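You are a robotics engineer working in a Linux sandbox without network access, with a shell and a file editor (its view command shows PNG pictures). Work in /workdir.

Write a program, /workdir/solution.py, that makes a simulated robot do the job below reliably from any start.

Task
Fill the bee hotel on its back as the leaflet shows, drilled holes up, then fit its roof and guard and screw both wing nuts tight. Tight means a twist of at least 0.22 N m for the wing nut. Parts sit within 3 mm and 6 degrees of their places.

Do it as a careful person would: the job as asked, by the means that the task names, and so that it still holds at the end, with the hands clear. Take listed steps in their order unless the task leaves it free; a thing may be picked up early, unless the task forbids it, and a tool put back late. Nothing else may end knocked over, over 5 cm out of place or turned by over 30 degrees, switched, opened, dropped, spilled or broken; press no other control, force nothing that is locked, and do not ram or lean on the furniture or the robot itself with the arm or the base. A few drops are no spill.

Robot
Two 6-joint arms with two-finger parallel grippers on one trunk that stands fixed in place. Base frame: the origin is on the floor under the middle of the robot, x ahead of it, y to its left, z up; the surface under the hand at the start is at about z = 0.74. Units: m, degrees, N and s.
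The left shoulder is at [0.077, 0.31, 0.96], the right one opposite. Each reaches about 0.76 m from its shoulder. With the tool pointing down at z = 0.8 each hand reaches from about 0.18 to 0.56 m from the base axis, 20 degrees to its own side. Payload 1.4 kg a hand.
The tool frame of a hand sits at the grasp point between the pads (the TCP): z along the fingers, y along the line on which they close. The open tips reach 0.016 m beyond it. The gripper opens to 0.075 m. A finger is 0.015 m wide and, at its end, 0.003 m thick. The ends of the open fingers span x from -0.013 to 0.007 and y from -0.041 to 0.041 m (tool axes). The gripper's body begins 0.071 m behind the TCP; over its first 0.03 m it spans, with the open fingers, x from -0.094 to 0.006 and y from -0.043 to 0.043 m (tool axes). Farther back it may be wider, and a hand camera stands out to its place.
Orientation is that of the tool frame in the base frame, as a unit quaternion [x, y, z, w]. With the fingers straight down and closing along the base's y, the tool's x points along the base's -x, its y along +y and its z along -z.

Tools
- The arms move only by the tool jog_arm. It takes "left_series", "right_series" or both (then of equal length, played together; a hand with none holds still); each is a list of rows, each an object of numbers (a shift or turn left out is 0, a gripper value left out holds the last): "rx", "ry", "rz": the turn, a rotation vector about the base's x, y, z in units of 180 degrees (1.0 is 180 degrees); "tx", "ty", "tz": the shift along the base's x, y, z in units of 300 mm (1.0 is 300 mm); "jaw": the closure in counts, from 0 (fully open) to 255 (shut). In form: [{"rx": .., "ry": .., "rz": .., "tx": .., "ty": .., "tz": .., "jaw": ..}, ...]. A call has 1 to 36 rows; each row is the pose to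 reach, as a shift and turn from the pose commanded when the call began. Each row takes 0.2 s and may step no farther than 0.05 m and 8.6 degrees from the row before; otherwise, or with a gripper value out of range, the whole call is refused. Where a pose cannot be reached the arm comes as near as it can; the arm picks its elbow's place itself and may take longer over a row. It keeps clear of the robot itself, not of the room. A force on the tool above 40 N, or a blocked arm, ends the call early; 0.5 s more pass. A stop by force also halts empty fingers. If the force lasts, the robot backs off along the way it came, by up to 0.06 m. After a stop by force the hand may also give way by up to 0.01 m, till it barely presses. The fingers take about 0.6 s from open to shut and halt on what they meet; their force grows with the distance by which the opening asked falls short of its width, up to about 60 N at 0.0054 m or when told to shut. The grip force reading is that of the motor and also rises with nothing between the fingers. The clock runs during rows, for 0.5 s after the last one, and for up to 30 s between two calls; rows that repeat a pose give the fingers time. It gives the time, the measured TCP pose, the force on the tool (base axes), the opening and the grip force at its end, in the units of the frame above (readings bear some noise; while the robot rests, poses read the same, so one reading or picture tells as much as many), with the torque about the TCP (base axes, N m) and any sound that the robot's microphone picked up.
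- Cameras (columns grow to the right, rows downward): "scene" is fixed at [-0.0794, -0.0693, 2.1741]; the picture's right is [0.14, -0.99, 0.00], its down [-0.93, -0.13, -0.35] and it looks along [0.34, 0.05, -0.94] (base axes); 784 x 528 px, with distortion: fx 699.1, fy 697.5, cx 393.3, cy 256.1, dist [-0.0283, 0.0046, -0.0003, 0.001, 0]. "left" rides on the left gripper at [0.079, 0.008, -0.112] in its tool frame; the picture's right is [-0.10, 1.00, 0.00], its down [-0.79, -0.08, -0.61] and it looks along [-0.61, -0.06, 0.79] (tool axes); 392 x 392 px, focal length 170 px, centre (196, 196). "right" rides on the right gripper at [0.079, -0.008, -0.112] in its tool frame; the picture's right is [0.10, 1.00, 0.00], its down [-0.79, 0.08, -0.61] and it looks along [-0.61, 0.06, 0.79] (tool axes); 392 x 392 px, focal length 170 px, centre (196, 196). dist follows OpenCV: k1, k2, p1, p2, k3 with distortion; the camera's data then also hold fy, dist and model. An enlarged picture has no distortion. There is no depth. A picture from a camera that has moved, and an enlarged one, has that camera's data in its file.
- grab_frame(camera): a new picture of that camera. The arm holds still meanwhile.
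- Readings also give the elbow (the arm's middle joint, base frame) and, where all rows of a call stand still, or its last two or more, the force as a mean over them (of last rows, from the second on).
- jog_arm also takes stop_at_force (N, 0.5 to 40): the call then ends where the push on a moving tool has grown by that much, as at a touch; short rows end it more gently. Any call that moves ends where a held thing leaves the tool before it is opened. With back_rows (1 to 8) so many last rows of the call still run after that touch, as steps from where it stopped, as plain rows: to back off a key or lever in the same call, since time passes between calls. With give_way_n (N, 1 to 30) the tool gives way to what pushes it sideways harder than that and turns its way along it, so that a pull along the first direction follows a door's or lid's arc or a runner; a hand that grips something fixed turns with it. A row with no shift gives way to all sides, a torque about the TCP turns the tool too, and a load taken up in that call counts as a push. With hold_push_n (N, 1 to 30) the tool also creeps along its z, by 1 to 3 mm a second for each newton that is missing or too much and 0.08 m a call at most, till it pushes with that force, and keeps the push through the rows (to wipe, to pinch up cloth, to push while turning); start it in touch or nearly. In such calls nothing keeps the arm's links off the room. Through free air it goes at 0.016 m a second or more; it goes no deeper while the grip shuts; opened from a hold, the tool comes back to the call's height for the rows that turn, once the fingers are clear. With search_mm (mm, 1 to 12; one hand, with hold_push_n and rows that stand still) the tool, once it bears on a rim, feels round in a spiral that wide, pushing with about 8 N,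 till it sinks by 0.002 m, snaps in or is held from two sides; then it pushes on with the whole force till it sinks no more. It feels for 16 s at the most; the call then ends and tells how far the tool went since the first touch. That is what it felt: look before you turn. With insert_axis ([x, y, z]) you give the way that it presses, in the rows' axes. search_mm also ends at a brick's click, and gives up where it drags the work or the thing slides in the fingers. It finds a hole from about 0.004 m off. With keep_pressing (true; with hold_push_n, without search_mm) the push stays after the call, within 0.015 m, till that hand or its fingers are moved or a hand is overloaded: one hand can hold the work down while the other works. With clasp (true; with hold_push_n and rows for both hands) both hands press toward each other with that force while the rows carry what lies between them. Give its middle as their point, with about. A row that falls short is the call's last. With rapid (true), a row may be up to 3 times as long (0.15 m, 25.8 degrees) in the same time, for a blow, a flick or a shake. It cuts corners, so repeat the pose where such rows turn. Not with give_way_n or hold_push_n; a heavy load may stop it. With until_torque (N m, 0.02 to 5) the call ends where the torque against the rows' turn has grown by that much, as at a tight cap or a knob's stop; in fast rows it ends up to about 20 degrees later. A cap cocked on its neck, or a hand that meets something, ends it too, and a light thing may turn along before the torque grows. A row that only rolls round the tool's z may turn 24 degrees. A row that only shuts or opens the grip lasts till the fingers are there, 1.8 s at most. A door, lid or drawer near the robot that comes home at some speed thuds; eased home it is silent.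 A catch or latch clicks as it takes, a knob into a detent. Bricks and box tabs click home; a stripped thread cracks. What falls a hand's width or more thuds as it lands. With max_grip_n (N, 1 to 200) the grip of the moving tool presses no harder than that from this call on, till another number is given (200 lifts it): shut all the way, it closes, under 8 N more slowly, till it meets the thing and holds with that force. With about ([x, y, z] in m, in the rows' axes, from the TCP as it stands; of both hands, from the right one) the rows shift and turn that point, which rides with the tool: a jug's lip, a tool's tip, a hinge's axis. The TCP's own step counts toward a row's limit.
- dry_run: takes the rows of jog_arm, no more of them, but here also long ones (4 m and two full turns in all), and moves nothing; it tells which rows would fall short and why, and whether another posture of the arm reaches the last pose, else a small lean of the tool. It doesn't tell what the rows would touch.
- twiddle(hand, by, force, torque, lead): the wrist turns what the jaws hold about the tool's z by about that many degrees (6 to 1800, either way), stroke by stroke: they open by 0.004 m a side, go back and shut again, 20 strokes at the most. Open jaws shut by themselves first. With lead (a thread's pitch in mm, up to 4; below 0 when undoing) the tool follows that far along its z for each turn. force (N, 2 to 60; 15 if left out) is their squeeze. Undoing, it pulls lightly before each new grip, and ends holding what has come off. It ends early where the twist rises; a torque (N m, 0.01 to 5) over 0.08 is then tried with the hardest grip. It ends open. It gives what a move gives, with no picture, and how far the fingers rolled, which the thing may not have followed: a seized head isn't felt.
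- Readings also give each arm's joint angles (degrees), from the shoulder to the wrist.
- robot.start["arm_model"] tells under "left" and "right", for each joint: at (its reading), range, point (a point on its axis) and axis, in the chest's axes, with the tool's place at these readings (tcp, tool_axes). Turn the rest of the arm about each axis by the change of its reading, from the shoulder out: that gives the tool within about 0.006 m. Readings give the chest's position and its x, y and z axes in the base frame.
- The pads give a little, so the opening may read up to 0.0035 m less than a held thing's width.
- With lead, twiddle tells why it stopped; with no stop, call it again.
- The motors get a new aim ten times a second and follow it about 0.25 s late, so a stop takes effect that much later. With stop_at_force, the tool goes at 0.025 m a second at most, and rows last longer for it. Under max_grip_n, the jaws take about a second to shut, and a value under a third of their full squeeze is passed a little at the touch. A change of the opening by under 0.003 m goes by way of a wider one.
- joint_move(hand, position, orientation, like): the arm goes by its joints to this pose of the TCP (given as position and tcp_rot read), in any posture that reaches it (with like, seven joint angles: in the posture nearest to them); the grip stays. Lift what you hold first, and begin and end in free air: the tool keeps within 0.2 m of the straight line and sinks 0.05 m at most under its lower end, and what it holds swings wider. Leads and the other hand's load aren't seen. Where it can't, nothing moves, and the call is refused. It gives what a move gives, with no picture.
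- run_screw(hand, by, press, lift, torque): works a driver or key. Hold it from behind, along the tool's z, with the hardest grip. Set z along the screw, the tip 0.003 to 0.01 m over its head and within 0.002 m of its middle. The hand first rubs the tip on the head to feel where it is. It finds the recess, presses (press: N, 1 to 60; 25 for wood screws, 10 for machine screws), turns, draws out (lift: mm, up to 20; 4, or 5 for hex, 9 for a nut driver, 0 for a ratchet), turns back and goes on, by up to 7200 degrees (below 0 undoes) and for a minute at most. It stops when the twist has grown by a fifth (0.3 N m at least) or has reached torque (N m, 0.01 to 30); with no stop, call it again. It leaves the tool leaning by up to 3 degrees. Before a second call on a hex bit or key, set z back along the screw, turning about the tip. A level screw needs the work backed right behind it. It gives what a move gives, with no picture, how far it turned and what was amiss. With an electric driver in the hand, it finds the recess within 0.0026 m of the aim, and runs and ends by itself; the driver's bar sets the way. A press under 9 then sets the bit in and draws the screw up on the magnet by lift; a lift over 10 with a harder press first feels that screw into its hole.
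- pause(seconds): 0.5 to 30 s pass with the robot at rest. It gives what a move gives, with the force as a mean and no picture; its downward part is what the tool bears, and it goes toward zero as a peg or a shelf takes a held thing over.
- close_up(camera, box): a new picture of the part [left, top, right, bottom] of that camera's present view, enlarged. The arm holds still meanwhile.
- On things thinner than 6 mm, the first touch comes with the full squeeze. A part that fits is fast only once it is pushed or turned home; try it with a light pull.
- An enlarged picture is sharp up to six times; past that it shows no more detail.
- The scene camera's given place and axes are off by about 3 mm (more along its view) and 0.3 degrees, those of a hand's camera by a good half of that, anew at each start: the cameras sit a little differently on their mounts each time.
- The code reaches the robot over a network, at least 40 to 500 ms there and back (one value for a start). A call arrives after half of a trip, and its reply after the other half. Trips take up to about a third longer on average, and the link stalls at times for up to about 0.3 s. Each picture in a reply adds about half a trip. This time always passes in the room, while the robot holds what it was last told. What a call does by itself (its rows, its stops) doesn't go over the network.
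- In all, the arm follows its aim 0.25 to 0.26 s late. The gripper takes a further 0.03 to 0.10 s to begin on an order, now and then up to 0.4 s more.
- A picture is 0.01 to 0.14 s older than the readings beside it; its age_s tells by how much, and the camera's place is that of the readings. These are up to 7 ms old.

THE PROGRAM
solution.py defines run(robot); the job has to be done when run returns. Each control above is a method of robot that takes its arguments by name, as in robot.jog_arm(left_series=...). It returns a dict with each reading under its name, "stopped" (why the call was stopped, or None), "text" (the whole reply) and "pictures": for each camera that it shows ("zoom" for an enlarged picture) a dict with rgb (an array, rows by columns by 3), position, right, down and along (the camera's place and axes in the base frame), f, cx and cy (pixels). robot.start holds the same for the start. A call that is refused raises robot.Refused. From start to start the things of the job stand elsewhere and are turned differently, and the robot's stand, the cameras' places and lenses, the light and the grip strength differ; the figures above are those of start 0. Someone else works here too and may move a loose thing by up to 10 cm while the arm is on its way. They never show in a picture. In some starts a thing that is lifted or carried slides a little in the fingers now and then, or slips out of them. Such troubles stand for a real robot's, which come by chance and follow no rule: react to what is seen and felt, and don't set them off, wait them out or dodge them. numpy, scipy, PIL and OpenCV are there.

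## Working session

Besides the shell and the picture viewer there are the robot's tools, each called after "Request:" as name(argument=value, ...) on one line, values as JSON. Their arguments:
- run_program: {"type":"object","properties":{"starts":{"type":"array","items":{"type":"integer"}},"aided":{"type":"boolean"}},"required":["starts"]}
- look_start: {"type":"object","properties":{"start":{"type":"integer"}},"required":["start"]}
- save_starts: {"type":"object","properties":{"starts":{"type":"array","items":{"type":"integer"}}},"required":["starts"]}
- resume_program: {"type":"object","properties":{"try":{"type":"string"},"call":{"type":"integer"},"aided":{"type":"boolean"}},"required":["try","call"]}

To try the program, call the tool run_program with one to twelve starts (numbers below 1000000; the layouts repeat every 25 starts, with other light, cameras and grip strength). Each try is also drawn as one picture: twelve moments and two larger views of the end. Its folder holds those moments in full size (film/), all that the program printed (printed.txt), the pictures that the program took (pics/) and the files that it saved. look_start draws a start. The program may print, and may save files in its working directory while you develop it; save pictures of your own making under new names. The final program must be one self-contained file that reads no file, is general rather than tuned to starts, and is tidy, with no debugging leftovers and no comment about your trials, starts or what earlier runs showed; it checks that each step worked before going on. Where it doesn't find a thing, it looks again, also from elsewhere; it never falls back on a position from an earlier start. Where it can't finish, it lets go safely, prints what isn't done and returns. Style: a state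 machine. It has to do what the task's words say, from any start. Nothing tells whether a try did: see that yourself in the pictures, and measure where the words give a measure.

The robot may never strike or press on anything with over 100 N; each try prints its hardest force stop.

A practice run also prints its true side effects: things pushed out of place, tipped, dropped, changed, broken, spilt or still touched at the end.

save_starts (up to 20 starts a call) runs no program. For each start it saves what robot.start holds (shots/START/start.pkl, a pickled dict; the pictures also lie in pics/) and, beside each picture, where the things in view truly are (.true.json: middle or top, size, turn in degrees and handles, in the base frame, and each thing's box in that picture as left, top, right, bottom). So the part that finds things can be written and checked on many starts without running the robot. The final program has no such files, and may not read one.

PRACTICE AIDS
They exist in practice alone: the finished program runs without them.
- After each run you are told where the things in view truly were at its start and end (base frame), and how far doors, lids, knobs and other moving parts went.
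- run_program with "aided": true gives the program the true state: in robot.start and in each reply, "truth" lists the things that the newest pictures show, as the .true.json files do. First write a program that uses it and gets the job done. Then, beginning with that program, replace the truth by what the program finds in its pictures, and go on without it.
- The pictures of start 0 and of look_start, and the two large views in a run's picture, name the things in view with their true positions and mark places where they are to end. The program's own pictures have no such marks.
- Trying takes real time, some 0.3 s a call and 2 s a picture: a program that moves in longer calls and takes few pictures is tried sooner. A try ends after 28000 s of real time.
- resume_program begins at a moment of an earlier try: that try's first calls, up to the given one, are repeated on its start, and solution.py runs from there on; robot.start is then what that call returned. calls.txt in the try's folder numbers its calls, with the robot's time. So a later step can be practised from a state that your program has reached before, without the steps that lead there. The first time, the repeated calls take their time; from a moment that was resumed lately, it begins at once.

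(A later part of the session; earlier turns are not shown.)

```bash
cd /workdir; cat src/kinds.py src/arm.py src/world.py
```

```text
from things import *

UPRIGHT, LYING, ON_EDGE = np.eye(3), turn(Y, 90), turn(X, 90)
END_OVER_END = pose(turn(Y, 180), LENGTH * Z)
HALF_TURN = range(0, 180, 12)
SKEWS = vec(0, -7, 7, -14, 14, -21, 21, -28, 28)


class Grip:
    """A pinch at a point of a thing, which lies `beyond` the TCP. The fingers slant from its axis toward `way`.

    T is the hand's pose in the thing's frame. Shut from a skewed pose, the pads turn the thing to match."""

    def __init__(self, width, point, way, slant, beyond=0.008, cost=0.0, frame=np.eye(4)):
        R, point = tool_axes(way, slant), vec(*point)
        T = pose(R, point - beyond * R[:, 2])
        self.skewed = frame @ np.array([turned(T, turn(cross(R[:, 1], Z), skew), point) for skew in SKEWS])
        self.T, self.width, self.cost = self.skewed[0], width, cost


def top_grips(widths, frames=(np.eye(4),)):
    """Pinches near the top of a filling, for its width across each way."""
    return [Grip(width, (0, 0, LENGTH - depth), way, slant, beyond, cost + 40 * (width - min(widths.values())), frame)
            for way, width in widths.items() for frame in frames for slant in range(-90, 91, 5)
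            for depth, beyond, cost in ((0.004, 0.008, 0.4), (0.008, 0.011, 0.8), (0.018, 0.0105, 0.2), (0.018, 0.006, 0.0))]


def divider_grips():
    return [Grip(0.0078, (x, 0, LENGTH - depth), 0, slant, cost=cost + abs(x) * 50)
            for x in (-0.04, -0.02, -0.012, 0.012, 0.02, 0.04) for slant in range(-30, 31, 10) for depth, cost in ((0.011, 0), (0.005, 0.5))]


def case_grips():
    spots = [(0.0157, (x, b * 0.0662), 0) for x in (-0.04, -0.014, 0.014, 0.04) for b in (-1, 1)]
    spots += [(0.0159, (a * 0.077, y), 90) for y in (-0.03, 0.03) for a in (-1, 1)]
    return [Grip(width, (*point, RIM - depth), way + back, slant, cost=cost + 30 * min(map(abs, point)))
            for width, point, way in spots for back in (0, 180) for slant in range(-20, 41, 10)
            for depth, cost in ((0.014, 0), (0.004, 4))]


def roof_grips():
    grips = []
    for a in (-1, 1):
        along = unit([a * ROOF_FOOT, -ROOF_APEX, 0])
        ridge = vec(0, ROOF_APEX + ROOF_BOARD / abs(along[0]) / 2, ROOF_TOP - 0.011)
        grips += [Grip(ROOF_BOARD, ridge + away * along, heading(along) + back, slant, cost=40 * away)
                  for away in (0.025, 0.04, 0.055) for back in (0, 180) for slant in range(-30, 51, 10)]
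    return grips


def nut_grips():
    hub = [Grip(0.0144, (0, 0, 0.011), 0, slant) for slant in range(-60, 61, 10)]
    wings = [Grip(0.0354, (0, 0, 0.0135), 90, way * slant, 0.0125, 2.0) for way in (-1, 1) for slant in range(50, 141, 5)]
    return hub + wings


class Kind:
    """A sort of thing. A posture is a way in which it rests, the turns about the vertical that look different,
    and the height of its outline. The tint is its redness and yellowness beside the table's."""

    def __init__(self, name, shape, postures, tint=None, grips=(), turns=1, reversible=False, weight=0.0, squeeze=20):
        self.name, self.shape, self.postures, self.tint = name, shape, postures, tint
        self.grips, self.weight, self.squeeze = grips, weight, squeeze
        self.symmetries = np.array([pose(turn(Z, 360 * k / turns)) @ flip for k in range(turns)
                                    for flip in (np.eye(4), END_OVER_END)[:1 + reversible]])

    def resting(self, R, x, y, support):
        """Its pose when it rests, turned by R, with its middle over (x, y)."""
        middle = R @ self.shape.middle
        return pose(R, vec(x - middle[0], y - middle[1], support - (self.shape.corners @ R[2]).min()))


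def round_postures(radius):
    return [(UPRIGHT, [0], LENGTH), (LYING, HALF_TURN, 1.2 * radius)]


BOTH_ENDS = (np.eye(4), END_OVER_END)
DIVIDER_POSTURES = [(UPRIGHT, range(0, 180, 3), LENGTH)]
TRUNK, WRIST = Kind("trunk", trunk_shape(), []), Kind("wrist", wrist_shape(), [])
COUNTER = Kind("counter", counter_shape(), [])
BENCH = Kind("tray", tray_shape(), [(UPRIGHT, np.arange(-6, 6.1, 0.75), 0.004)])
BOARD = Kind("parts board", board_shape(), [(UPRIGHT, np.arange(-15, 15.1, 1.5), 0.008)])
LEAFLET = Kind("leaflet", leaflet_shape(), [(UPRIGHT, np.arange(-25, 25.1, 1), 0.003)], (-0.1, -0.1))
CASE = Kind("case", case_shape(), [(UPRIGHT, range(0, 180, 6), RIM)], (0.1, -0.02), case_grips(), weight=5.4, squeeze=60)
LONG_DIVIDER = Kind("long divider", divider_shape(0.0735, True), DIVIDER_POSTURES, None, divider_grips(), 2, weight=0.3, squeeze=55)
SHORT_DIVIDER = Kind("short divider", divider_shape(0.0625, False), DIVIDER_POSTURES, None, divider_grips(), 2, weight=0.3, squeeze=55)
CANE = Kind("bamboo cane", pipe_shape(0.009, 0.0054), round_postures(0.009), (0.01, 0.2), top_grips({0: 0.018}), 24, True)
TUBE = Kind("nesting tube", pipe_shape(0.012, 0.0089), round_postures(0.012), (0.08, 0.07), top_grips({0: 0.024}), 24, True)
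BLOCK = Kind("drilled block", block_shape(), [(UPRIGHT, HALF_TURN, LENGTH), (LYING, HALF_TURN, 0.029), (ON_EDGE, HALF_TURN, 0.051)],
             None, top_grips({0: 0.0508, 90: 0.0288}, BOTH_ENDS), 2, weight=0.4, squeeze=35)
LOG = Kind("birch log", log_shape(), round_postures(0.025), None, top_grips({0: 0.05}, BOTH_ENDS), 24, weight=0.6, squeeze=35)
ROOF = Kind("roof", roof_shape(), [(UPRIGHT, range(0, 360, 4), ROOF_TOP)], (-0.3, 0.0), roof_grips(), weight=2.0, squeeze=55)
GUARD = Kind("guard", guard_shape(), [(UPRIGHT, range(0, 180, 4), GUARD_PLATE)], (-0.3, 0.0),
             [Grip(0.0112, (0, 0, 0.018), 0, slant) for slant in range(-20, 31, 10)], 2, weight=0.5, squeeze=35)
NUT = Kind("wing nut", nut_shape(), [(UPRIGHT, HALF_TURN, 0.014), (turn(X, 107), range(0, 360, 15), 0.009)], (0.03, 0.25),
           nut_grips(), 2)
GROUND, FIXED, DRILLED = (BENCH, BOARD), (TRUNK, COUNTER, BENCH, BOARD, LEAFLET), (BLOCK, LOG)
DIVIDERS = (LONG_DIVIDER, SHORT_DIVIDER)


class Place:
    """Where a part belongs, in the case's frame, and how far aside it may be and still go in. On its way down it may
    catch on the case at the levels in `catches`. It may be let go at any of the heights in `releases` above its place."""

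    def __init__(self, kind, point, play, catches, releases=(0.0, 0.009, 0.0165, 0.019), yaws=(0,)):
        self.kind, self.T, self.play, self.releases = kind, pose(turn(Z, yaws[0]), point), play, releases
        self.catches = np.subtract(catches, point[2])
        self.entry = self.catches[0]
        self.turns = np.array([pose(turn(Z, yaw - yaws[0])) @ same for yaw in yaws for same in kind.symmetries])


ROOF_PLACE = Place(ROOF, (0, 0.0838, 0), 0.0009, [RIM - TONGUE_FOOT - 0.001, LUG_TOP - TONGUE_FOOT - 0.001], [0])
PLACES = [Place(LONG_DIVIDER, (0, 0, FLOOR), 0.0007, [STUD_TOP - 0.002, RIM], [0]),
          Place(SHORT_DIVIDER, (0, 0, FLOOR), 0.0007, [RIM], [0], [90]),
          *(Place(CANE, (*peg, FLOOR), 0.0023, [RIM, PEG_TOP]) for peg in CANE_PEGS),
          *(Place(TUBE, (*peg, FLOOR), 0.0022, [RIM, PEG_TOP]) for peg in TUBE_PEGS),
          *(Place(BLOCK, (x, -0.031, FLOOR), 0.0012, [RIM, SEPARATOR_TOP]) for x in (0.0196, 0.0534)),
          Place(LOG, (-0.0365, 0.031, FLOOR), 0.002, [RIM]),
          ROOF_PLACE,
          Place(GUARD, (0, 0, RIM), 0.0007, [STUD_TOP], [0]),
          *(Place(NUT, (a * STUD_X, 0, RIM + GUARD_PLATE), 0.0008, [STUD_TOP], [0.006], range(0, 180, 15)) for a in (1, -1))]
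from kin import *
from plan import *

FRICTION_BAND, BACKLASH = vec(0.27, 0.4, 0.3, 0.3, 0.25, 0.22), 0.12
ROW_SHIFT, ROW_TURN, ROW_TIME, MOST_ROWS = 0.047, math.radians(8.2), 0.2, 36
STIFFNESS = np.radians([80, 80, 80, 10, 10, 5])
SHAKES = np.outer([1.2, -1, 0.8, -0.65, 0.5, -0.4, 0.3, -0.2, 0, 0, 0, 0], [0.6, 1, -1, 1, 0.7, 0.7])
FULL_GAP, HEAVY = 0.075, 1.0
NO_PUSH = np.zeros(6)


class Setback(Exception):
    """A step did not work."""


class Slip(Setback):
    """What the hand held has left it."""


class Load:
    """A thing in the hand: its pose in the tool frame as gripped and as last seen, its width, and the weight borne."""

    def __init__(self, thing, T, width):
        self.thing, self.gripped, self.T, self.width, self.weight = thing, T, T, width, thing.kind.weight
        self.misfits = 0


def wrist_play(q):
    """The hand's weight takes up the play of the fourth joint."""
    return np.multiply.outer(0.27 * np.tanh((179 - q[..., 1:4].sum(-1)) / 7), np.eye(6)[3])


def row_cost(A, B):
    """How many rows of the greatest length lie between two poses."""
    d = difference(B, A)
    return max(norm(d[:3]) / ROW_SHIFT, norm(d[3:]) / ROW_TURN, 1e-6)


def joint_steps(corners):
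    """The joint angles at every few degrees along a way."""
    steps = [np.array(corners[0], float)]
    for a, b in zip(corners, corners[1:]):
        steps += list(np.linspace(a, b, int(np.abs(b - a).max() / 3) + 2)[1:])
    return steps


class Arm:
    """One arm: its readings, its calibration, its moves and its camera."""

    def __init__(self, robot, side):
        self.robot, self.side = robot, side
        self.offsets, self.shift, self.mount = np.zeros(6), np.zeros(3), np.zeros(6)
        self.q = self.wood = self.load = None
        self.sag = np.zeros(6)
        self.read(robot.start)
        self.aim = self.q.copy()
        self.lens = robot.start["pictures"][side]
        self.camera = inv(forward(side, self.q)) @ camera_pose(self.lens)

    def follow(self, motors):
        """Take over new motor angles; the first link trails its motor by the backlash."""
        first = motors[0] if self.q is None else np.clip(self.q[0], motors[0] - BACKLASH, motors[0] + BACKLASH)
        self.q = vec(first, *motors[1:])

    def read(self, reply):
        side = self.side
        q = np.array(reply[side + "_joint angles"], float)[[0, 1, 3, 4, 5, 6]]
        scale = np.repeat([1 / 0.0002, 1 / 0.001], 3)
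        miss = difference(pose(quat_matrix(reply[side + "_tcp_rot"]), reply[side + "_position"]), forward(side, q))
        J = jacobian(side, q) * scale[:, None]
        self.follow(q + np.degrees(np.linalg.solve(J.T @ J + np.eye(6) / 0.0007 ** 2, J.T @ (miss * scale))))
        self.gap = reply[side + "_finger_gap"]
        self.reply = reply

    @property
    def T(self):
        """Where the tool truly is."""
        return self.tool(self.q)

    @property
    def body(self):
        return Body(hand_shape(round(self.gap * 1000)), self.T)

    def tool(self, q):
        return shifted(forward(self.side, q + self.offsets + wrist_play(q + self.offsets)), self.shift)

    def joints(self, T):
        """The joint readings at which the tool is truly at T."""
        q = inverse(self.side, shifted(T, -self.shift))
        return q - wrist_play(q) - self.offsets

    def look(self, point=None, size=None):
        """A new picture: the whole view, or an enlarged one that spans `size` metres around the point."""
        if point is None:
            return self.view(self.robot.grab_frame(camera=self.side)["pictures"][self.side])
        local = apply(inv(self.T @ nudged(self.camera, self.mount)), point)
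        scale, width = self.lens["f"] / max(local[2], 0.02), len(self.lens["rgb"])
        half = np.clip(scale * size / 2, width / 12, width / 2)
        u, v = np.clip(scale * local[:2] + (self.lens["cx"], self.lens["cy"]), half, width - half)
        return self.crop([u - half, v - half, u + half, v + half])

    def crop(self, box):
        return self.view(self.robot.close_up(camera=self.side, box=[float(b) for b in box])["pictures"]["zoom"])

    def view(self, data):
        motors = inverse(self.side, camera_pose(data) @ inv(self.camera))
        if np.isfinite(motors).all():
            self.follow(motors)
        view = View(data, self.T @ nudged(self.camera, self.mount), self.body, self.wood)
        self.wood = view.wood
        return view

    def spheres(self, gap=None):
        return hand_spheres(round(1000 * (self.gap if gap is None else gap)), -MIRROR[self.side])

    def outline(self, gap=None):
        """Balls that fill the hand and its load, in the tool frame."""
        load = [placed(self.load.T, self.load.thing.shape.spheres)] if self.load else []
        return np.vstack([self.spheres(gap), *load])

    def held(self):
        return [Body(self.load.thing.shape, self.T @ self.load.T)] if self.load else []

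    def station(self, radius, azimuth, lean, height):
        """Joint angles that put the camera at this distance from the shoulder's axis, `azimuth` to the outer side."""
        R = tool_axes(-MIRROR[self.side] * azimuth, lean)
        eye = ARM_BASE[self.side] * (1, 1, 0) + turn(Z, -MIRROR[self.side] * azimuth) @ vec(radius, 0, height)
        q = self.joints(pose(R, eye - R @ self.camera[:3, 3]))
        if not q[2] > STRETCHED + 2:
            return self.station(radius - 0.01, azimuth, lean, height)
        return np.clip(q, JOINT_LOW + 1, JOINT_HIGH - 1)

    def command(self, q, push=NO_PUSH, bearing=0.0):
        """What to ask of the soft joints so that they rest at q and exert the push (force, torque).

        They carry the load, or let it press on its support with `bearing` newtons."""
        if self.load is not None:
            lever = forward(self.side, q)[:3, :3] @ apply(self.load.T, self.load.thing.shape.middle)
            push = push + (self.load.weight - bearing) * np.append(Z, cross(lever, Z))
        return q + self.sag + (jacobian(self.side, q).T @ push / STIFFNESS if push.any() else 0)

    def play(self, path, gap=None, **options):
        """Command these joint angles row by row; False if the twist asked for ended the move."""
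        if not np.isfinite(path).all():
            raise Setback("the way is out of reach")
        corners, path = [self.aim] + list(np.clip(path, JOINT_LOW, JOINT_HIGH)), []
        for a, b in zip(corners, corners[1:]):
            rows = row_cost(forward(self.side, a), forward(self.side, b)) / (2.9 if options.get("rapid") else 1.02)
            path += list(np.linspace(a, b, int(rows) + 2)[1:])
        for first in range(0, len(path), MOST_ROWS):
            part, start = path[first:first + MOST_ROWS], forward(self.side, self.aim)
            steps = [difference(forward(self.side, q), start) / np.repeat([0.3, math.pi], 3) for q in part]
            rows = [dict(zip(("tx", "ty", "tz", "rx", "ry", "rz"), map(float, step))) for step in steps]
            if gap is not None:
                rows = [dict(row, jaw=int(np.clip(round(255 * (1 - gap / FULL_GAP)), 0, 255))) for row in rows]
            self.read(self.robot.jog_arm(**{self.side + "_series": rows}, **options))
            stop = self.reply["stopped"] or next((key for key in self.reply if "out of reach" in key), None)
            self.aim = self.q.copy() if stop else part[-1]
            if stop and "until_torque" in options and "torque grew" in stop:
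                return False
            self.check_load(stop)
            if stop:
                raise Setback(stop)
        return True

    def check_load(self, doubt):
        if self.load is not None and doubt:
            self.read(self.robot.pause(seconds=1.5))
        if self.load is not None and self.gap < self.load.width - 0.006:
            raise Slip(f"the {self.load.thing.kind.name} left the fingers")

    def jump(self, q):
        """Go by the joints; afterwards the commanded pose is known exactly."""
        T = forward(self.side, q)
        self.read(self.robot.joint_move(hand=self.side, position=T[:3, 3].tolist(),
                                        orientation=matrix_quat(T[:3, :3]).tolist()))
        self.aim = np.array(q)

    def timed(self, corners, speed=1.0):
        """Rows from the present command through these joint angles that start and end gently."""
        fine = joint_steps([self.aim] + list(corners))
        poses = [forward(self.side, q) for q in fine]
        cost = np.cumsum([0] + [row_cost(a, b) for a, b in zip(poses, poses[1:])]) / speed
        count = 1
        while True:
            pace = np.minimum(np.minimum(np.arange(count) + 1, count - np.arange(count)) / 3, 1)
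            if pace.sum() >= cost[-1]:
                break
            count += 1
        marks = np.cumsum(pace) / pace.sum() * cost[-1]
        return list(np.stack([np.interp(marks, cost, joint) for joint in np.transpose(fine)], 1))

    def travel(self, corners, rest=0, gap=None):
        """Swing through these joint angles, and wait for `rest` rows at the last."""
        aims = [self.command(q) for q in corners]
        aims[-1] += FRICTION_BAND * np.sign(aims[-1] - ([self.aim] + aims)[-2])
        heavy = self.load is not None and self.load.weight > HEAVY
        self.play(self.timed(aims, 0.5 if heavy else 1.0) + aims[-1:] * rest, gap)

    def settle(self, T, tolerance, tries=2):
        """Bring the tool to T: a fading shake works the joints out of their friction, and what remains is learnt."""
        q = self.joints(T)
        for _ in range(tries):
            aim = self.command(q)
            self.play(self.timed([aim]) + list(aim + SHAKES))
            miss = norm((self.T - T)[:3, 3])
            self.sag = np.clip(self.sag + (q - self.q) * (0.9 if miss > 0.003 else 0.5), -2.5, 2.5)
            if miss < tolerance:
                break

    def glide(self, A, B, speed, rest=True):
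        """Move the tool straight from A to B, leading it by the joints' friction; at rest the lead is dropped."""
        d = difference(B, A)
        count = max(2, math.ceil(max(norm(d[:3]), 0.15 * norm(d[3:])) / speed / ROW_TIME))
        line = self.joints(np.array([between(A, B, s) for s in np.linspace(0, 1, count + 1)]))
        if not np.isfinite(line).all():
            raise Setback("the way is out of reach")
        lead = FRICTION_BAND * np.clip((line[-1] - line[0]) / 0.4, -1, 1)
        path = [self.command(q) + lead for q in line[1:]]
        self.play(path + path[-1:] * 2 + ([path[-1] - lead] if rest else []))

    def led(self, poses, bearing=0.0):
        """Rows through these tool poses that lead each joint by its friction."""
        line = self.joints(np.array(poses))
        return [self.command(q, bearing=bearing) + FRICTION_BAND * np.clip((q - last) / 0.2, -1, 1)
                for last, q in zip(line, line[1:])]

    def wiggle(self, T, radius, bearing):
        """Let the load bear down and circle round T, widening and narrowing again, rocking about the vertical."""
        self.play(self.led([nudged(T, radius * math.sin(s) * vec(math.cos(11 * s), math.sin(11 * s), 0, 0, 0, 3 * math.sin(15 * s)))
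                            for s in np.linspace(0, math.pi, MOST_ROWS + 1)], bearing))

    def push(self, force, twist=0.0):
        """Press down and twist clockwise from where the tool is, without forcing it sideways."""
        aim = self.command(self.q, vec(0, 0, -force, 0, 0, -twist))
        self.play(self.timed([aim], 0.3) + [aim] * 2)

    def take(self, load):
        self.load = load
        if load.weight > HEAVY:
            self.push(0)

    def open(self, gap):
        self.load = None
        self.play([self.aim], gap)

    def shut(self, force):
        self.play([self.aim], 0.0, max_grip_n=force)
from find import *
from arm import *
import collections

TOUCHING, ROOMY, FAR_OFF = 0.002, 0.012, 0.03
BLOCKER_COST = 15.0
UNSEEN_TOP = TABLE + 0.078
PROBE = 0.008


def gaps(poses, spheres, bodies, most=FAR_OFF):
    """For each pose of the spheres, their least distance to each body, up to `most`."""
    centres = carried(poses, spheres[:, :3]).reshape(-1, 3)
    radii = np.tile(spheres[:, 3], len(poses))
    low, high, reach = centres.min(0), centres.max(0), most + spheres[:, 3].max()
    found = np.full((len(poses), len(bodies)), most)
    for k, body in enumerate(bodies):
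        if norm(body.middle - body.middle.clip(low, high)) < body.shape.radius + reach:
            local = body.local(centres)
            near = np.flatnonzero((np.abs(local - body.shape.middle) - body.shape.half).max(1) < radii + most)
            for part in np.array_split(near, len(near) // 8000 + 1) if len(near) else ():
                np.minimum.at(found[:, k], part // len(spheres), body.shape.distance(local[part]) - radii[part])
    return found


def lowest(poses, spheres):
    return (carried(poses, spheres[:, :3])[..., 2] - spheres[:, 3]).min(-1)


class World:
    """All that is known of the table: the things on it and the room between them."""

    def __init__(self):
        self.things = [Thing(TRUNK, np.eye(4))]
        self.in_hand, self.reserved = [], []

    def one(self, kind):
        return next((thing for thing in self.things if thing.kind is kind), None)

    def loose(self, kind):
        return [thing for thing in self.things if thing.kind is kind and thing.seat is None]

    def hotel(self):
        """The case and the parts fitted to it."""
        return [thing for thing in self.things if thing.kind is CASE or thing.seat is not None]

    def landmark(self):
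        """The piece by which the hotel is seen best."""
        return next((part for part in self.hotel() if part.kind is GUARD), self.one(CASE))

    def missing(self, wanted):
        return wanted - collections.Counter(thing.kind for thing in self.things if thing.seat is None)

    def without(self, *things):
        """What stands on the table, but for these things."""
        return [thing for thing in self.things if thing not in things and thing not in self.in_hand]

    def known(self, *but):
        return self.without(self.one(TRUNK), *but)

    def solids(self, *but):
        """The things that can hide others."""
        return [thing for thing in self.known(*but) if thing.kind not in GROUND]

    def take(self, thing):
        self.in_hand = self.hotel() if thing.kind is CASE else [thing]

    def put(self, thing, T):
        self.in_hand = []
        self.move(thing, T)

    def forget(self, thing):
        self.in_hand = []
        self.things = self.without(thing)

    def reserve(self, site):
        """Keep the room free that the case and its roof take at this pose."""
        self.reserved = [Body(CASE.shape, site), Body(ROOF.shape, site @ ROOF_PLACE.T)]

    def move(self, thing, T):
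        """Note a thing's new pose; the parts of the hotel go together."""
        case = self.one(CASE)
        if thing.seat is not None:
            thing, T = case, T @ inv(thing.seat)
        thing.T = T
        for part in self.things:
            if part.seat is not None:
                part.T = case.T @ part.seat

    def crowding(self, poses, spheres, others, target=None, roomy=ROOMY):
        """What it costs to be at each pose among the others, and which loose ones would first have to go.

        The thing to be gripped may be approached very closely, and the table and the tray may be grazed."""
        room = np.column_stack([gaps(poses, spheres, others, roomy), lowest(poses, spheres) - TABLE])
        room += TOUCHING * np.array([2 * (other.kind in GROUND) + (other is target) for other in others] + [2])
        stays = np.array([other.kind in (*FIXED, CASE) or other.seat is not None or other is target for other in others] + [True])
        blocked = room < TOUCHING
        cost = excess(-room.clip(TOUCHING), -roomy, 0.45 * roomy).sum(1) + BLOCKER_COST * blocked.sum(1)
        cost[(blocked & stays).any(1)] = np.inf
        return cost, [[others[k] for k in np.flatnonzero(row)] for row in blocked[:, :-1]]

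    def spots(self, arm, thing, radius, count):
        """Level, free places in easy reach of the arm where a thing of this radius can be set down, with their costs."""
        x, y = np.meshgrid(np.arange(0.2, 0.64, 0.012), np.arange(-0.72, 0.72, 0.012))
        points = np.stack([x.ravel(), y.ravel(), np.full(x.size, TABLE)], 1)
        away = np.linalg.norm((points - ARM_BASE[arm.side])[:, :2], axis=1)
        x, y, _ = self.one(BENCH).local(points).T
        keep = (np.abs(away - 0.41) < 0.17) & (np.minimum(x - TABLE_FRONT, np.minimum(TABLE_LEFT - y, y - TABLE_RIGHT)) > radius + 0.03)
        points, cost = points[keep], excess(np.abs(away[keep] - 0.37), 0.03, 0.05)
        ground = [other for other in self.things if other.kind in GROUND]
        for slab in ground:
            points[(np.abs(slab.local(points)[:, :2]) < np.subtract(TRAY_HALF, radius + PROBE)).all(1), 2] = TRAY
        steps = np.linspace(-radius, radius, round(radius / PROBE) + 2)
        disc = np.array([(a, b, PROBE + 0.001, PROBE) for a in steps for b in steps if math.hypot(a, b) < radius + PROBE])
        poses = shifted(np.eye(4), points)
        cost[gaps(poses, disc, ground, 0.001).min(1) < 0] = np.inf
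        others = [other for other in self.solids(thing) if other.seat is None] + self.reserved
        room = gaps(poses, vec(0, 0, 0.01, radius)[None], others, 0.07).min(1)
        cost += np.where(room > 0.015, excess(-room, -0.07, 0.025), np.inf)
        found = []
        while len(found) < count and np.isfinite(cost).any():
            best = np.argmin(cost)
            found.append((points[best], cost[best]))
            cost[np.linalg.norm(points - points[best], axis=1) < 0.045] = np.inf
        return found

    def route(self, arm, goal, gap=None, more=()):
        """Corners of a way for the arm to these joint angles: up, across above everything, and down."""
        if joint_margin(goal) < -1:
            raise Setback("the goal is out of reach")
        spheres, others = arm.outline(max(arm.gap, gap or 0)), [*self.without(), *more]
        level = TABLE + 0.03 if self.one(CASE) in self.in_hand else UNSEEN_TOP
        middle = arm.station(0.3, -MIRROR[arm.side] * heading(arm.tool((arm.q + goal) / 2)[:3, 3] - ARM_BASE[arm.side]), 20, 1.12)
        for height in level + np.arange(0.008, 0.16, 0.015):
            up, down = rise(arm, arm.q, spheres, height), rise(arm, goal, spheres, height)[::-1]
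            for detour in ([], [middle]):
                poses = np.array([arm.tool(q) for q in joint_steps([up[-1], *detour, down[0]])])
                room = gaps(poses, spheres, others)
                needed = [min(0.018, room[0, k] - 0.002, room[-1, k] - 0.002) if other.kind in (*FIXED, WRIST) else 0.018
                          for k, other in enumerate(others)]
                if lowest(poses, spheres).min() > level and (room > needed).all():
                    return up[1:] + detour + down
        raise Setback("there is no free way for the arm")


def rise(arm, q, spheres, height):
    """Joint angles from q straight up till the spheres are above the height; the hand leans out where it has to."""
    corners, T = [q], arm.tool(q)
    across = cross(unit((T[:3, 3] - ARM_BASE[arm.side]) * (1, 1, 0)), Z)
    while lowest(T, spheres) < height - 0.001:
        T = shifted(T, min(0.025, height - lowest(T, spheres)) * Z)
        poses = np.array([turned(T, turn(across, lean), T[:3, 3]) for lean in range(0, 25, 3)])
        reached = np.flatnonzero(joint_margin(arm.joints(poses)) > 1.5)
        if not len(reached):
            break
        T = poses[reached[0]]
        corners.append(arm.joints(T))
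    return corners
```

```bash
cd /workdir; cat src/scout.py
```

```text
from calib import *
from planner import *

PARK, STILL = (0.22, 60, 0, 1.12), 6
CASE_STATIONS = [(0.32, -35, 5, 1.08), (0.34, -25, 20, 1.1), (0.28, -50, 12, 1.1)]
CALIBRATION_VIEWS = [(0.27, 15, -25, -60), (0.3, 35, -20, 45), (0.26, 10, 0, 0), (0.32, 40, 0, 0), (0.3, 35, 20, -45),
                     (0.27, 15, 25, 60)]
SURVEY_STATIONS = ([(0.15, azimuth, 10, 1.09) for azimuth in (40, 5, -30, -62)]
                   + [(0.31, azimuth, 10, 1.07) for azimuth in (-50, -20, 10, 35)]
                   + [(0.39, azimuth, 27, 1.04) for azimuth in (15, -10, -35)])
TILES = [(0, 0, 196, 196), (98, 0, 294, 196), (196, 0, 392, 196)]
SIGHTS = np.array([Z] + [turn(Z, way) @ turn(Y, slant) @ Z for slant in (18, 35, 50) for way in range(0, 360, 30)])
HOTEL_LEVELS = tuple(TABLE + vec(FLOOR, PEG_TOP, RIM - 0.001, RIM + GUARD_PLATE))
PLAUSIBLE, SEATED = 0.5, 0.003


class Crew:
    """The two arms, of which one works while the other is parked, or comes over as a helper to look."""

    def __init__(self, robot, world):
        self.world, self.arms = world, [Arm(robot, side) for side in ARM_BASE]
        self.active = self.helper = None

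    def idle(self):
        return next(arm for arm in self.arms if arm is not self.active)

    def busy(self):
        """The working hand and its load, as things in the other arm's way."""
        return [Thing(WRIST, self.active.T), *(Thing(self.active.load.thing.kind, body.T) for body in self.active.held())]

    def summon(self, q):
        self.helper = self.idle()
        self.helper.travel(self.world.route(self.helper, q, more=self.busy()), STILL)

    def dismiss(self):
        if self.helper is not None:
            self.helper.travel(self.world.route(self.helper, self.helper.station(*PARK), more=self.busy()))
        self.helper = None

    def nearest(self, point):
        return min(self.arms, key=lambda arm: norm(point - ARM_BASE[arm.side]) - 0.05 * (arm is self.active))

    def go(self, arm, q, rest=0, gap=None):
        self.dismiss()
        if self.active is not arm:
            self.park()
        self.active = arm
        arm.travel(self.world.route(arm, q, gap), rest, gap)

    def park(self):
        if self.active is not None:
            self.go(self.active, self.active.station(*PARK))
        self.active = None


def viewpoints(world, arm, body, distance, count, axis=None, more=()):
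    """Joint angles from which the camera sees the body well, each from another side; the first looks along the axis."""
    azimuth = heading(body.middle - ARM_BASE[arm.side])
    turns = np.array([turn(turn(Z, azimuth) @ X, side) @ tool_axes(azimuth, lean, roll)
                      for lean in range(0, 61, 10) for side in (-25, 0, 25) for roll in (-50, 0, 50)])
    right, down, along = np.moveaxis(-SIGHTS @ turns @ arm.camera[:3, :3], -1, 0)
    which, sight = np.nonzero((np.abs(right) < 0.45 * along) & (np.abs(down + 0.58 * along) < 0.22 * along))
    which, sight, further = np.tile(which, 4), np.tile(sight, 4), np.repeat([0, 0.04, 0.09, 0.16], len(which))
    eyes = body.middle + SIGHTS[sight] * (distance + further)[:, None]
    hands = shifted(np.array([pose(R) for R in turns])[which], eyes - turns[which] @ arm.camera[:3, 3])
    q, probes = arm.joints(hands), apply(body.T, some(body.shape.points, 24))
    others = [other for other in (*world.solids(), *more) if other is not body]
    hidden = np.array([np.any([other.hides(body.middle + distance * way, probes, 0) for other in others
                               if norm(other.middle - body.middle) < other.shape.radius + 0.1] or [probes[:, 0] < 0], 0).mean()
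                       for way in SIGHTS])
    cost = 14 * further + 5 * hidden[sight] + excess(-joint_margin(q), -10, 6) + np.abs(q - arm.q).max(1) / 90
    cost[(joint_margin(q) < 3) | (lowest(hands, arm.spheres()) < UNSEEN_TOP + 0.012)] = np.inf
    usable = np.flatnonzero(np.isfinite(cost))
    if len(usable):
        cost[usable[gaps(hands[usable], arm.spheres()[::3], [*world.without(), *more]).min(1) < 0.025]] = np.inf
    chosen, wish = [], 0 if axis is None else 12 * (1 - np.abs(SIGHTS[sight] @ axis))
    while len(chosen) < count and np.isfinite(cost).any():
        best = np.argmin(cost + (0 if chosen else wish))
        chosen.append(q[best])
        cost += 40 * (SIGHTS[sight] @ SIGHTS[sight[best]] - math.cos(math.radians(36))).clip(0)
    return chosen


def case_in(view, expected=()):
    """The empty case, wherever the picture shows it in the middle of the table; the arm may still be uncalibrated."""
    def fitted(guess):
        prior = spread(0.02, 0.012, 3, 5)
        return fit_edges([view], CASE.shape, guess, prior, 0.004, start=fit_edges([view], CASE.shape, guess, prior, 0.009).T)

    suggested = Finder([view], vec(0.15, -0.35), vec(0.8, 0.35), 0.004).suggestions(CASE, [], 4)
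    guesses = [*expected, *(T @ pose(turn(Z, yaw)) for _, T in suggested for yaw in range(0, 360, 90))]
    best = Fit(CASE.shape, np.eye(4))
    for _ in range(3):
        best = max([best, *map(fitted, guesses)], key=lambda fit: fit.quality)
        if best.quality > 0.76:
            break
        guesses = [best.T @ pose(turn(Z, yaw), 0.014 * way) for yaw in (0, 180) for way in (0 * X, X, -X, Y, -Y, Z, -Z)]
    return fit_edges([view], CASE.shape, best.T, spread(0.02, 0.02, 5, 5), 0.002)


def shows_holes(view, thing, height):
    """Whether the thing's end face at this height has small dark spots."""
    x, y = np.meshgrid(*[np.arange(-0.025, 0.025, 0.001)] * 2)
    pixels = view.project(apply(thing.T, np.stack([x, y, 0 * x + height], -1))).astype(np.float32)
    face = cv2.remap(view.rgb.mean(2).astype(np.float32), pixels, None, cv2.INTER_LINEAR) + 3
    inside = thing.shape.distance(np.stack([x.ravel(), y.ravel(), np.full(x.size, LENGTH / 2)], 1)) < -0.003
    return (face < 0.7 * cv2.morphologyEx(face, cv2.MORPH_CLOSE, np.ones((11, 11)))).ravel()[inside].mean() > 0.04


class Scout:
    """Takes the pictures and keeps the world up to date with them."""

    def __init__(self, crew):
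        self.crew, self.world, self.surveys, self.dismissed = crew, crew.world, 0, []

    def sightings(self, arm):
        for station in CASE_STATIONS:
            self.crew.go(arm, arm.station(*station), STILL)
            first = case_in(arm.look())
            if first.quality > PLAUSIBLE:
                break
        else:
            raise Setback("the case is not in sight")
        found, case = [], Body(CASE.shape, first.T)
        for aspect in CALIBRATION_VIEWS:
            q = viewpoint(arm, case.middle, *aspect)
            if q is not None:
                self.crew.go(arm, q, STILL)
                view = arm.look(case.middle, 0.3)
                fit = case_in(view, [case.T])
                if fit.quality > 0.68:
                    found.append(Sighting(arm, view, fit))
                    case.T = calibrate(found)[0]
        return found

    def calibrate(self):
        """Learn both arms' errors from pictures of the case."""
        found = [sighting for arm in self.crew.arms for sighting in self.sightings(arm)]
        found = max(([s for s in found if s.case[:3, 0] @ one.case[:3, 0] > 0.97] for one in found), key=len, default=[])
        case, misfits = calibrate(found) if found else (None, [])
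        if any(sum(s.arm is arm and misfit < 2.5 for s, misfit in zip(found, misfits)) < 4 for arm in self.crew.arms):
            raise Setback("the pictures of the case disagree")
        self.world.things.append(Thing(CASE, case))

    def survey(self, wanted):
        """Look over the whole table, each time from other places, and find the fixtures and the loose things anew."""
        world, views = self.world, []
        self.dismissed = self.dismissed if self.surveys % 2 else []
        change = vec(0.02, 7, 0, -0.015) * (0, 1, -1)[self.surveys % 3]
        self.surveys += 1
        for arm in sorted(self.crew.arms, key=lambda arm: arm is not self.crew.active):
            for station in SURVEY_STATIONS:
                self.crew.go(arm, arm.station(*(station + change)), STILL, FULL_GAP)
                views += [arm.crop(tile) for tile in TILES]
        finder = Finder(views)
        world.things = [thing for thing in world.things if thing.kind in FIXED] + world.hotel()
        self.find_hotel(finder)
        for kind in (BENCH, LEAFLET, BOARD):
            if world.one(kind) is None:
                found = finder.sole(kind, world.known())
                if found is None or found.quality < 0.25:
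                    raise Setback(f"the {kind.name} is not in sight")
                world.things += [found, Thing(COUNTER, levelled(found.T, TABLE))] if kind is BENCH else [found]
        self.gather(finder, wanted)

    def gather(self, finder, wanted):
        """Add the missing things that the pictures show on the table or the hotel, then look closely at other specks."""
        world, middle = self.world, self.world.one(CASE).middle[:2]
        self.add(finder, wanted)
        if world.missing(wanted) and len(world.hotel()) > 1:
            self.add(Finder(finder.views, middle - 0.13, middle + 0.13), wanted, HOTEL_LEVELS)
        looks = 2 + sum(world.missing(wanted).values())
        for point in finder.specks(world.known()) if world.missing(wanted) else ():
            explained = any(thing.distance(point[None])[0] < 0.0085 for thing in world.known())
            explained |= any(norm((point - speck)[:2]) < 0.015 for speck in self.dismissed)
            if looks and world.missing(wanted) and not explained:
                looks, count = looks - 1, len(world.things)
                self.add(self.pictures(self.crew.nearest(point), Body(NUT.shape, pose(p=point)), 3, 0.13), wanted)
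                self.dismissed += [point] * (len(world.things) == count)

    def add(self, finder, wanted, supports=(TABLE, TRAY)):
        """Add what the pictures show of the things that are still missing."""
        world = self.world
        for kind in (GUARD, ROOF):
            found = finder.sole(kind, world.known(), 8) if world.missing(wanted)[kind] and TABLE in supports else None
            if found is not None and found.quality > 0.4:
                world.things.append(found)
        small = {kind: count for kind, count in world.missing(wanted).items() if kind not in (GUARD, ROOF)}
        world.things += finder.small(small, world.known(), supports)

    def pictures(self, arm, body, count, size, axis=None):
        views = []
        for q in viewpoints(self.world, arm, body, 0.165 + 0.4 * size, count, axis):
            self.crew.go(arm, q, STILL)
            views.append(arm.look(body.middle, size))
        return Finder(views, body.middle[:2] - size / 2, body.middle[:2] + size / 2)

    def search(self, body, wanted):
        """Look for the missing things around the place where one was last."""
        self.gather(self.pictures(self.crew.nearest(body.middle), body, 4, 2 * body.shape.radius + 0.25), wanted)

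    def inspect(self, arm, thing):
        """Look closely at a loose thing, and at which end is drilled; False if it isn't there."""
        axis = thing.T[:3, 2].copy()
        finder = self.pictures(arm, thing, 2, 2 * thing.shape.radius + 0.05, axis if abs(axis[2]) < 0.5 else None)
        found = finder.again(thing, self.world.known(thing))
        if found.quality < PLAUSIBLE:
            return False
        thing.T = found.T
        if thing.kind in DRILLED:
            facing = [unit(view.eye - thing.middle) @ thing.T[:3, 2] for view in finder.views]
            k = np.argmax(np.abs(facing))
            if abs(facing[k]) < 0.35:
                raise Setback(f"no end of the {thing.kind.name} was in view")
            if shows_holes(finder.views[k], thing, LENGTH * (facing[k] > 0)) != (facing[k] > 0):
                thing.T = thing.T @ END_OVER_END
        return True

    def find_hotel(self, finder):
        landmark = self.world.landmark()
        found = finder.again(landmark, self.world.known(*self.world.hotel()), self.world.hotel())
        if found.quality > 0.4:
            self.world.move(landmark, found.T)
        return found.quality > 0.4

    def search_hotel(self, arm):
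        if not self.find_hotel(self.pictures(arm, self.world.landmark(), 3, 0.45)):
            raise Setback("the case is not in sight")

    def glance(self, arm, thing):
        """Correct a loose thing's pose from where the hand is; False if it isn't there."""
        view, others = arm.look(thing.middle, 2 * thing.shape.radius + 0.03), self.world.solids(thing)
        prior = spread(0.005, 0.0012, 0.8, 4, pivot=thing.middle - thing.T[:3, 3])
        fit = fit_edges([view], thing.shape, thing.T, prior, 0.002, others, sweep(view, thing, others, 0.008))
        if fit.quality > PLAUSIBLE:
            self.world.move(thing, fit.T)
        return fit.quality > PLAUSIBLE

    def hotel_in(self, view, more):
        landmark = self.world.landmark()
        guess, others = Body(landmark.shape, levelled(landmark.T, landmark.support)), self.world.solids(landmark) + more
        prior, start = spread(0.008, 0.003, 0.6, 2), sweep(view, guess, others, 0.012)
        for reach in (0.004, 0.002):
            fit = fit_edges([view], guess.shape, guess.T, prior, reach, others, start)
            start = fit.T
        return fit

    def see_hotel(self, arm):
        """Correct the hotel's pose from where the hand is; False if it isn't there."""
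        landmark = self.world.landmark()
        fit = self.hotel_in(arm.look(landmark.middle, 0.25), arm.held())
        if fit.quality > PLAUSIBLE:
            self.world.move(landmark, fit.T)
        return fit.quality > PLAUSIBLE

    def side_views(self, arm):
        """The other arm's picture of the load over the hotel, if it gets one. The hotel in it tells where it was taken."""
        crew, landmark, busy = self.crew, self.world.landmark(), self.crew.busy()
        helper, views = crew.idle(), []
        for q in viewpoints(self.world, helper, busy[-1], 0.25, 1, arm.T[:3, 1], busy):
            try:
                crew.summon(q)
            except Setback as trouble:
                print(f"no view from the side: {trouble}")
                break
            view = helper.look((landmark.middle + 2 * busy[-1].middle) / 3, 0.26)
            fit = self.hotel_in(view, [arm.body, busy[-1]])
            view.T = landmark.T @ inv(fit.T) @ view.T
            views += [view] * (fit.quality > PLAUSIBLE)
        crew.dismiss()
        return views

    def see_load(self, arm, beside=()):
        """Measure how the load lies in the fingers; True if it has slid.

        The hand's own camera sees a slide poorly: without a view from the side it has to fit clearly better."""
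        load, body = arm.load, arm.held()[0]
        views, others = [arm.look(body.middle, 2.3 * body.shape.radius + 0.01), *beside], self.world.solids() + [arm.body]
        pivot, slack = -arm.T[:3, :3] @ load.gripped[:3, 3], [0] + [0.001] * len(beside)

        def fitted(hold, give):
            skew = 0.6 * len(views)
            prior = spread((0.001 * give, 0.0015), 0.001 * give, (skew, 0.7 * give * len(views)), skew, arm.T[:3, :3], pivot)
            fit = fit_edges(views, body.shape, arm.T @ hold, prior, 0.002 + 0.001 * give, others, slack=slack)
            return fit_edges(views, body.shape, arm.T @ hold, prior, 0.0015, others, fit.T, slack)

        down = arm.T[:3, :3].T @ -Z * (1, 0, 1)
        still = fitted(load.gripped, 1)
        slid = max((fitted(pose(turn(Y, tilt), depth * down) @ load.gripped, 3) for depth in (0, 0.005, 0.01)
                    for tilt in (0, -7, 7, -14, 14)[:5 if beside else 3]), key=lambda fit: fit.quality)
        margin = 0.01 if beside else 0.2 if load.thing.kind in DIVIDERS else 0.07
        best = slid if slid.quality > max(still.quality + margin, PLAUSIBLE) else still
        load.T = inv(arm.T) @ best.T
        if beside and best.quality > PLAUSIBLE:
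            load.gripped = load.T
        return best is slid

    def see_part(self, arm, part, heights, spins=(0,)):
        """The best match for a fitted part at or above its seat."""
        view, others = arm.look(part.middle, 2.3 * part.shape.radius + 0.02), self.world.solids(part)
        prior = spread(0.001, 0.003, 1.5, 1 if len(spins) == 1 else 8)
        fits = [fit_edges([view], part.shape, shifted(part.T, height * Z) @ pose(turn(Z, spin)), prior, 0.002, others)
                for height in heights for spin in spins]
        return max(fits, key=lambda fit: fit.quality - 4 * abs(fit.middle[2] - part.middle[2]))

    def check_seat(self, arm, part):
        """A fitted part as it is seen, None if it isn't. Only if it doesn't seem seated are other sides looked at."""
        found = []
        for q in [None, *viewpoints(self.world, arm, part, 0.2 + part.shape.radius, 2)]:
            if q is None:
                arm.play([arm.aim] * 3)
            else:
                self.crew.go(arm, q, STILL)
            if not self.see_hotel(arm):
                continue
            seen = self.see_part(arm, part, (0, 0.005, 0.01, 0.015, 0.02, 0.026))
            if seen.quality > 0.9 * PLAUSIBLE:
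                if seen.middle[2] - part.middle[2] <= SEATED:
                    return seen
                found.append(seen)
        return max(found, key=lambda fit: fit.quality, default=None)
```

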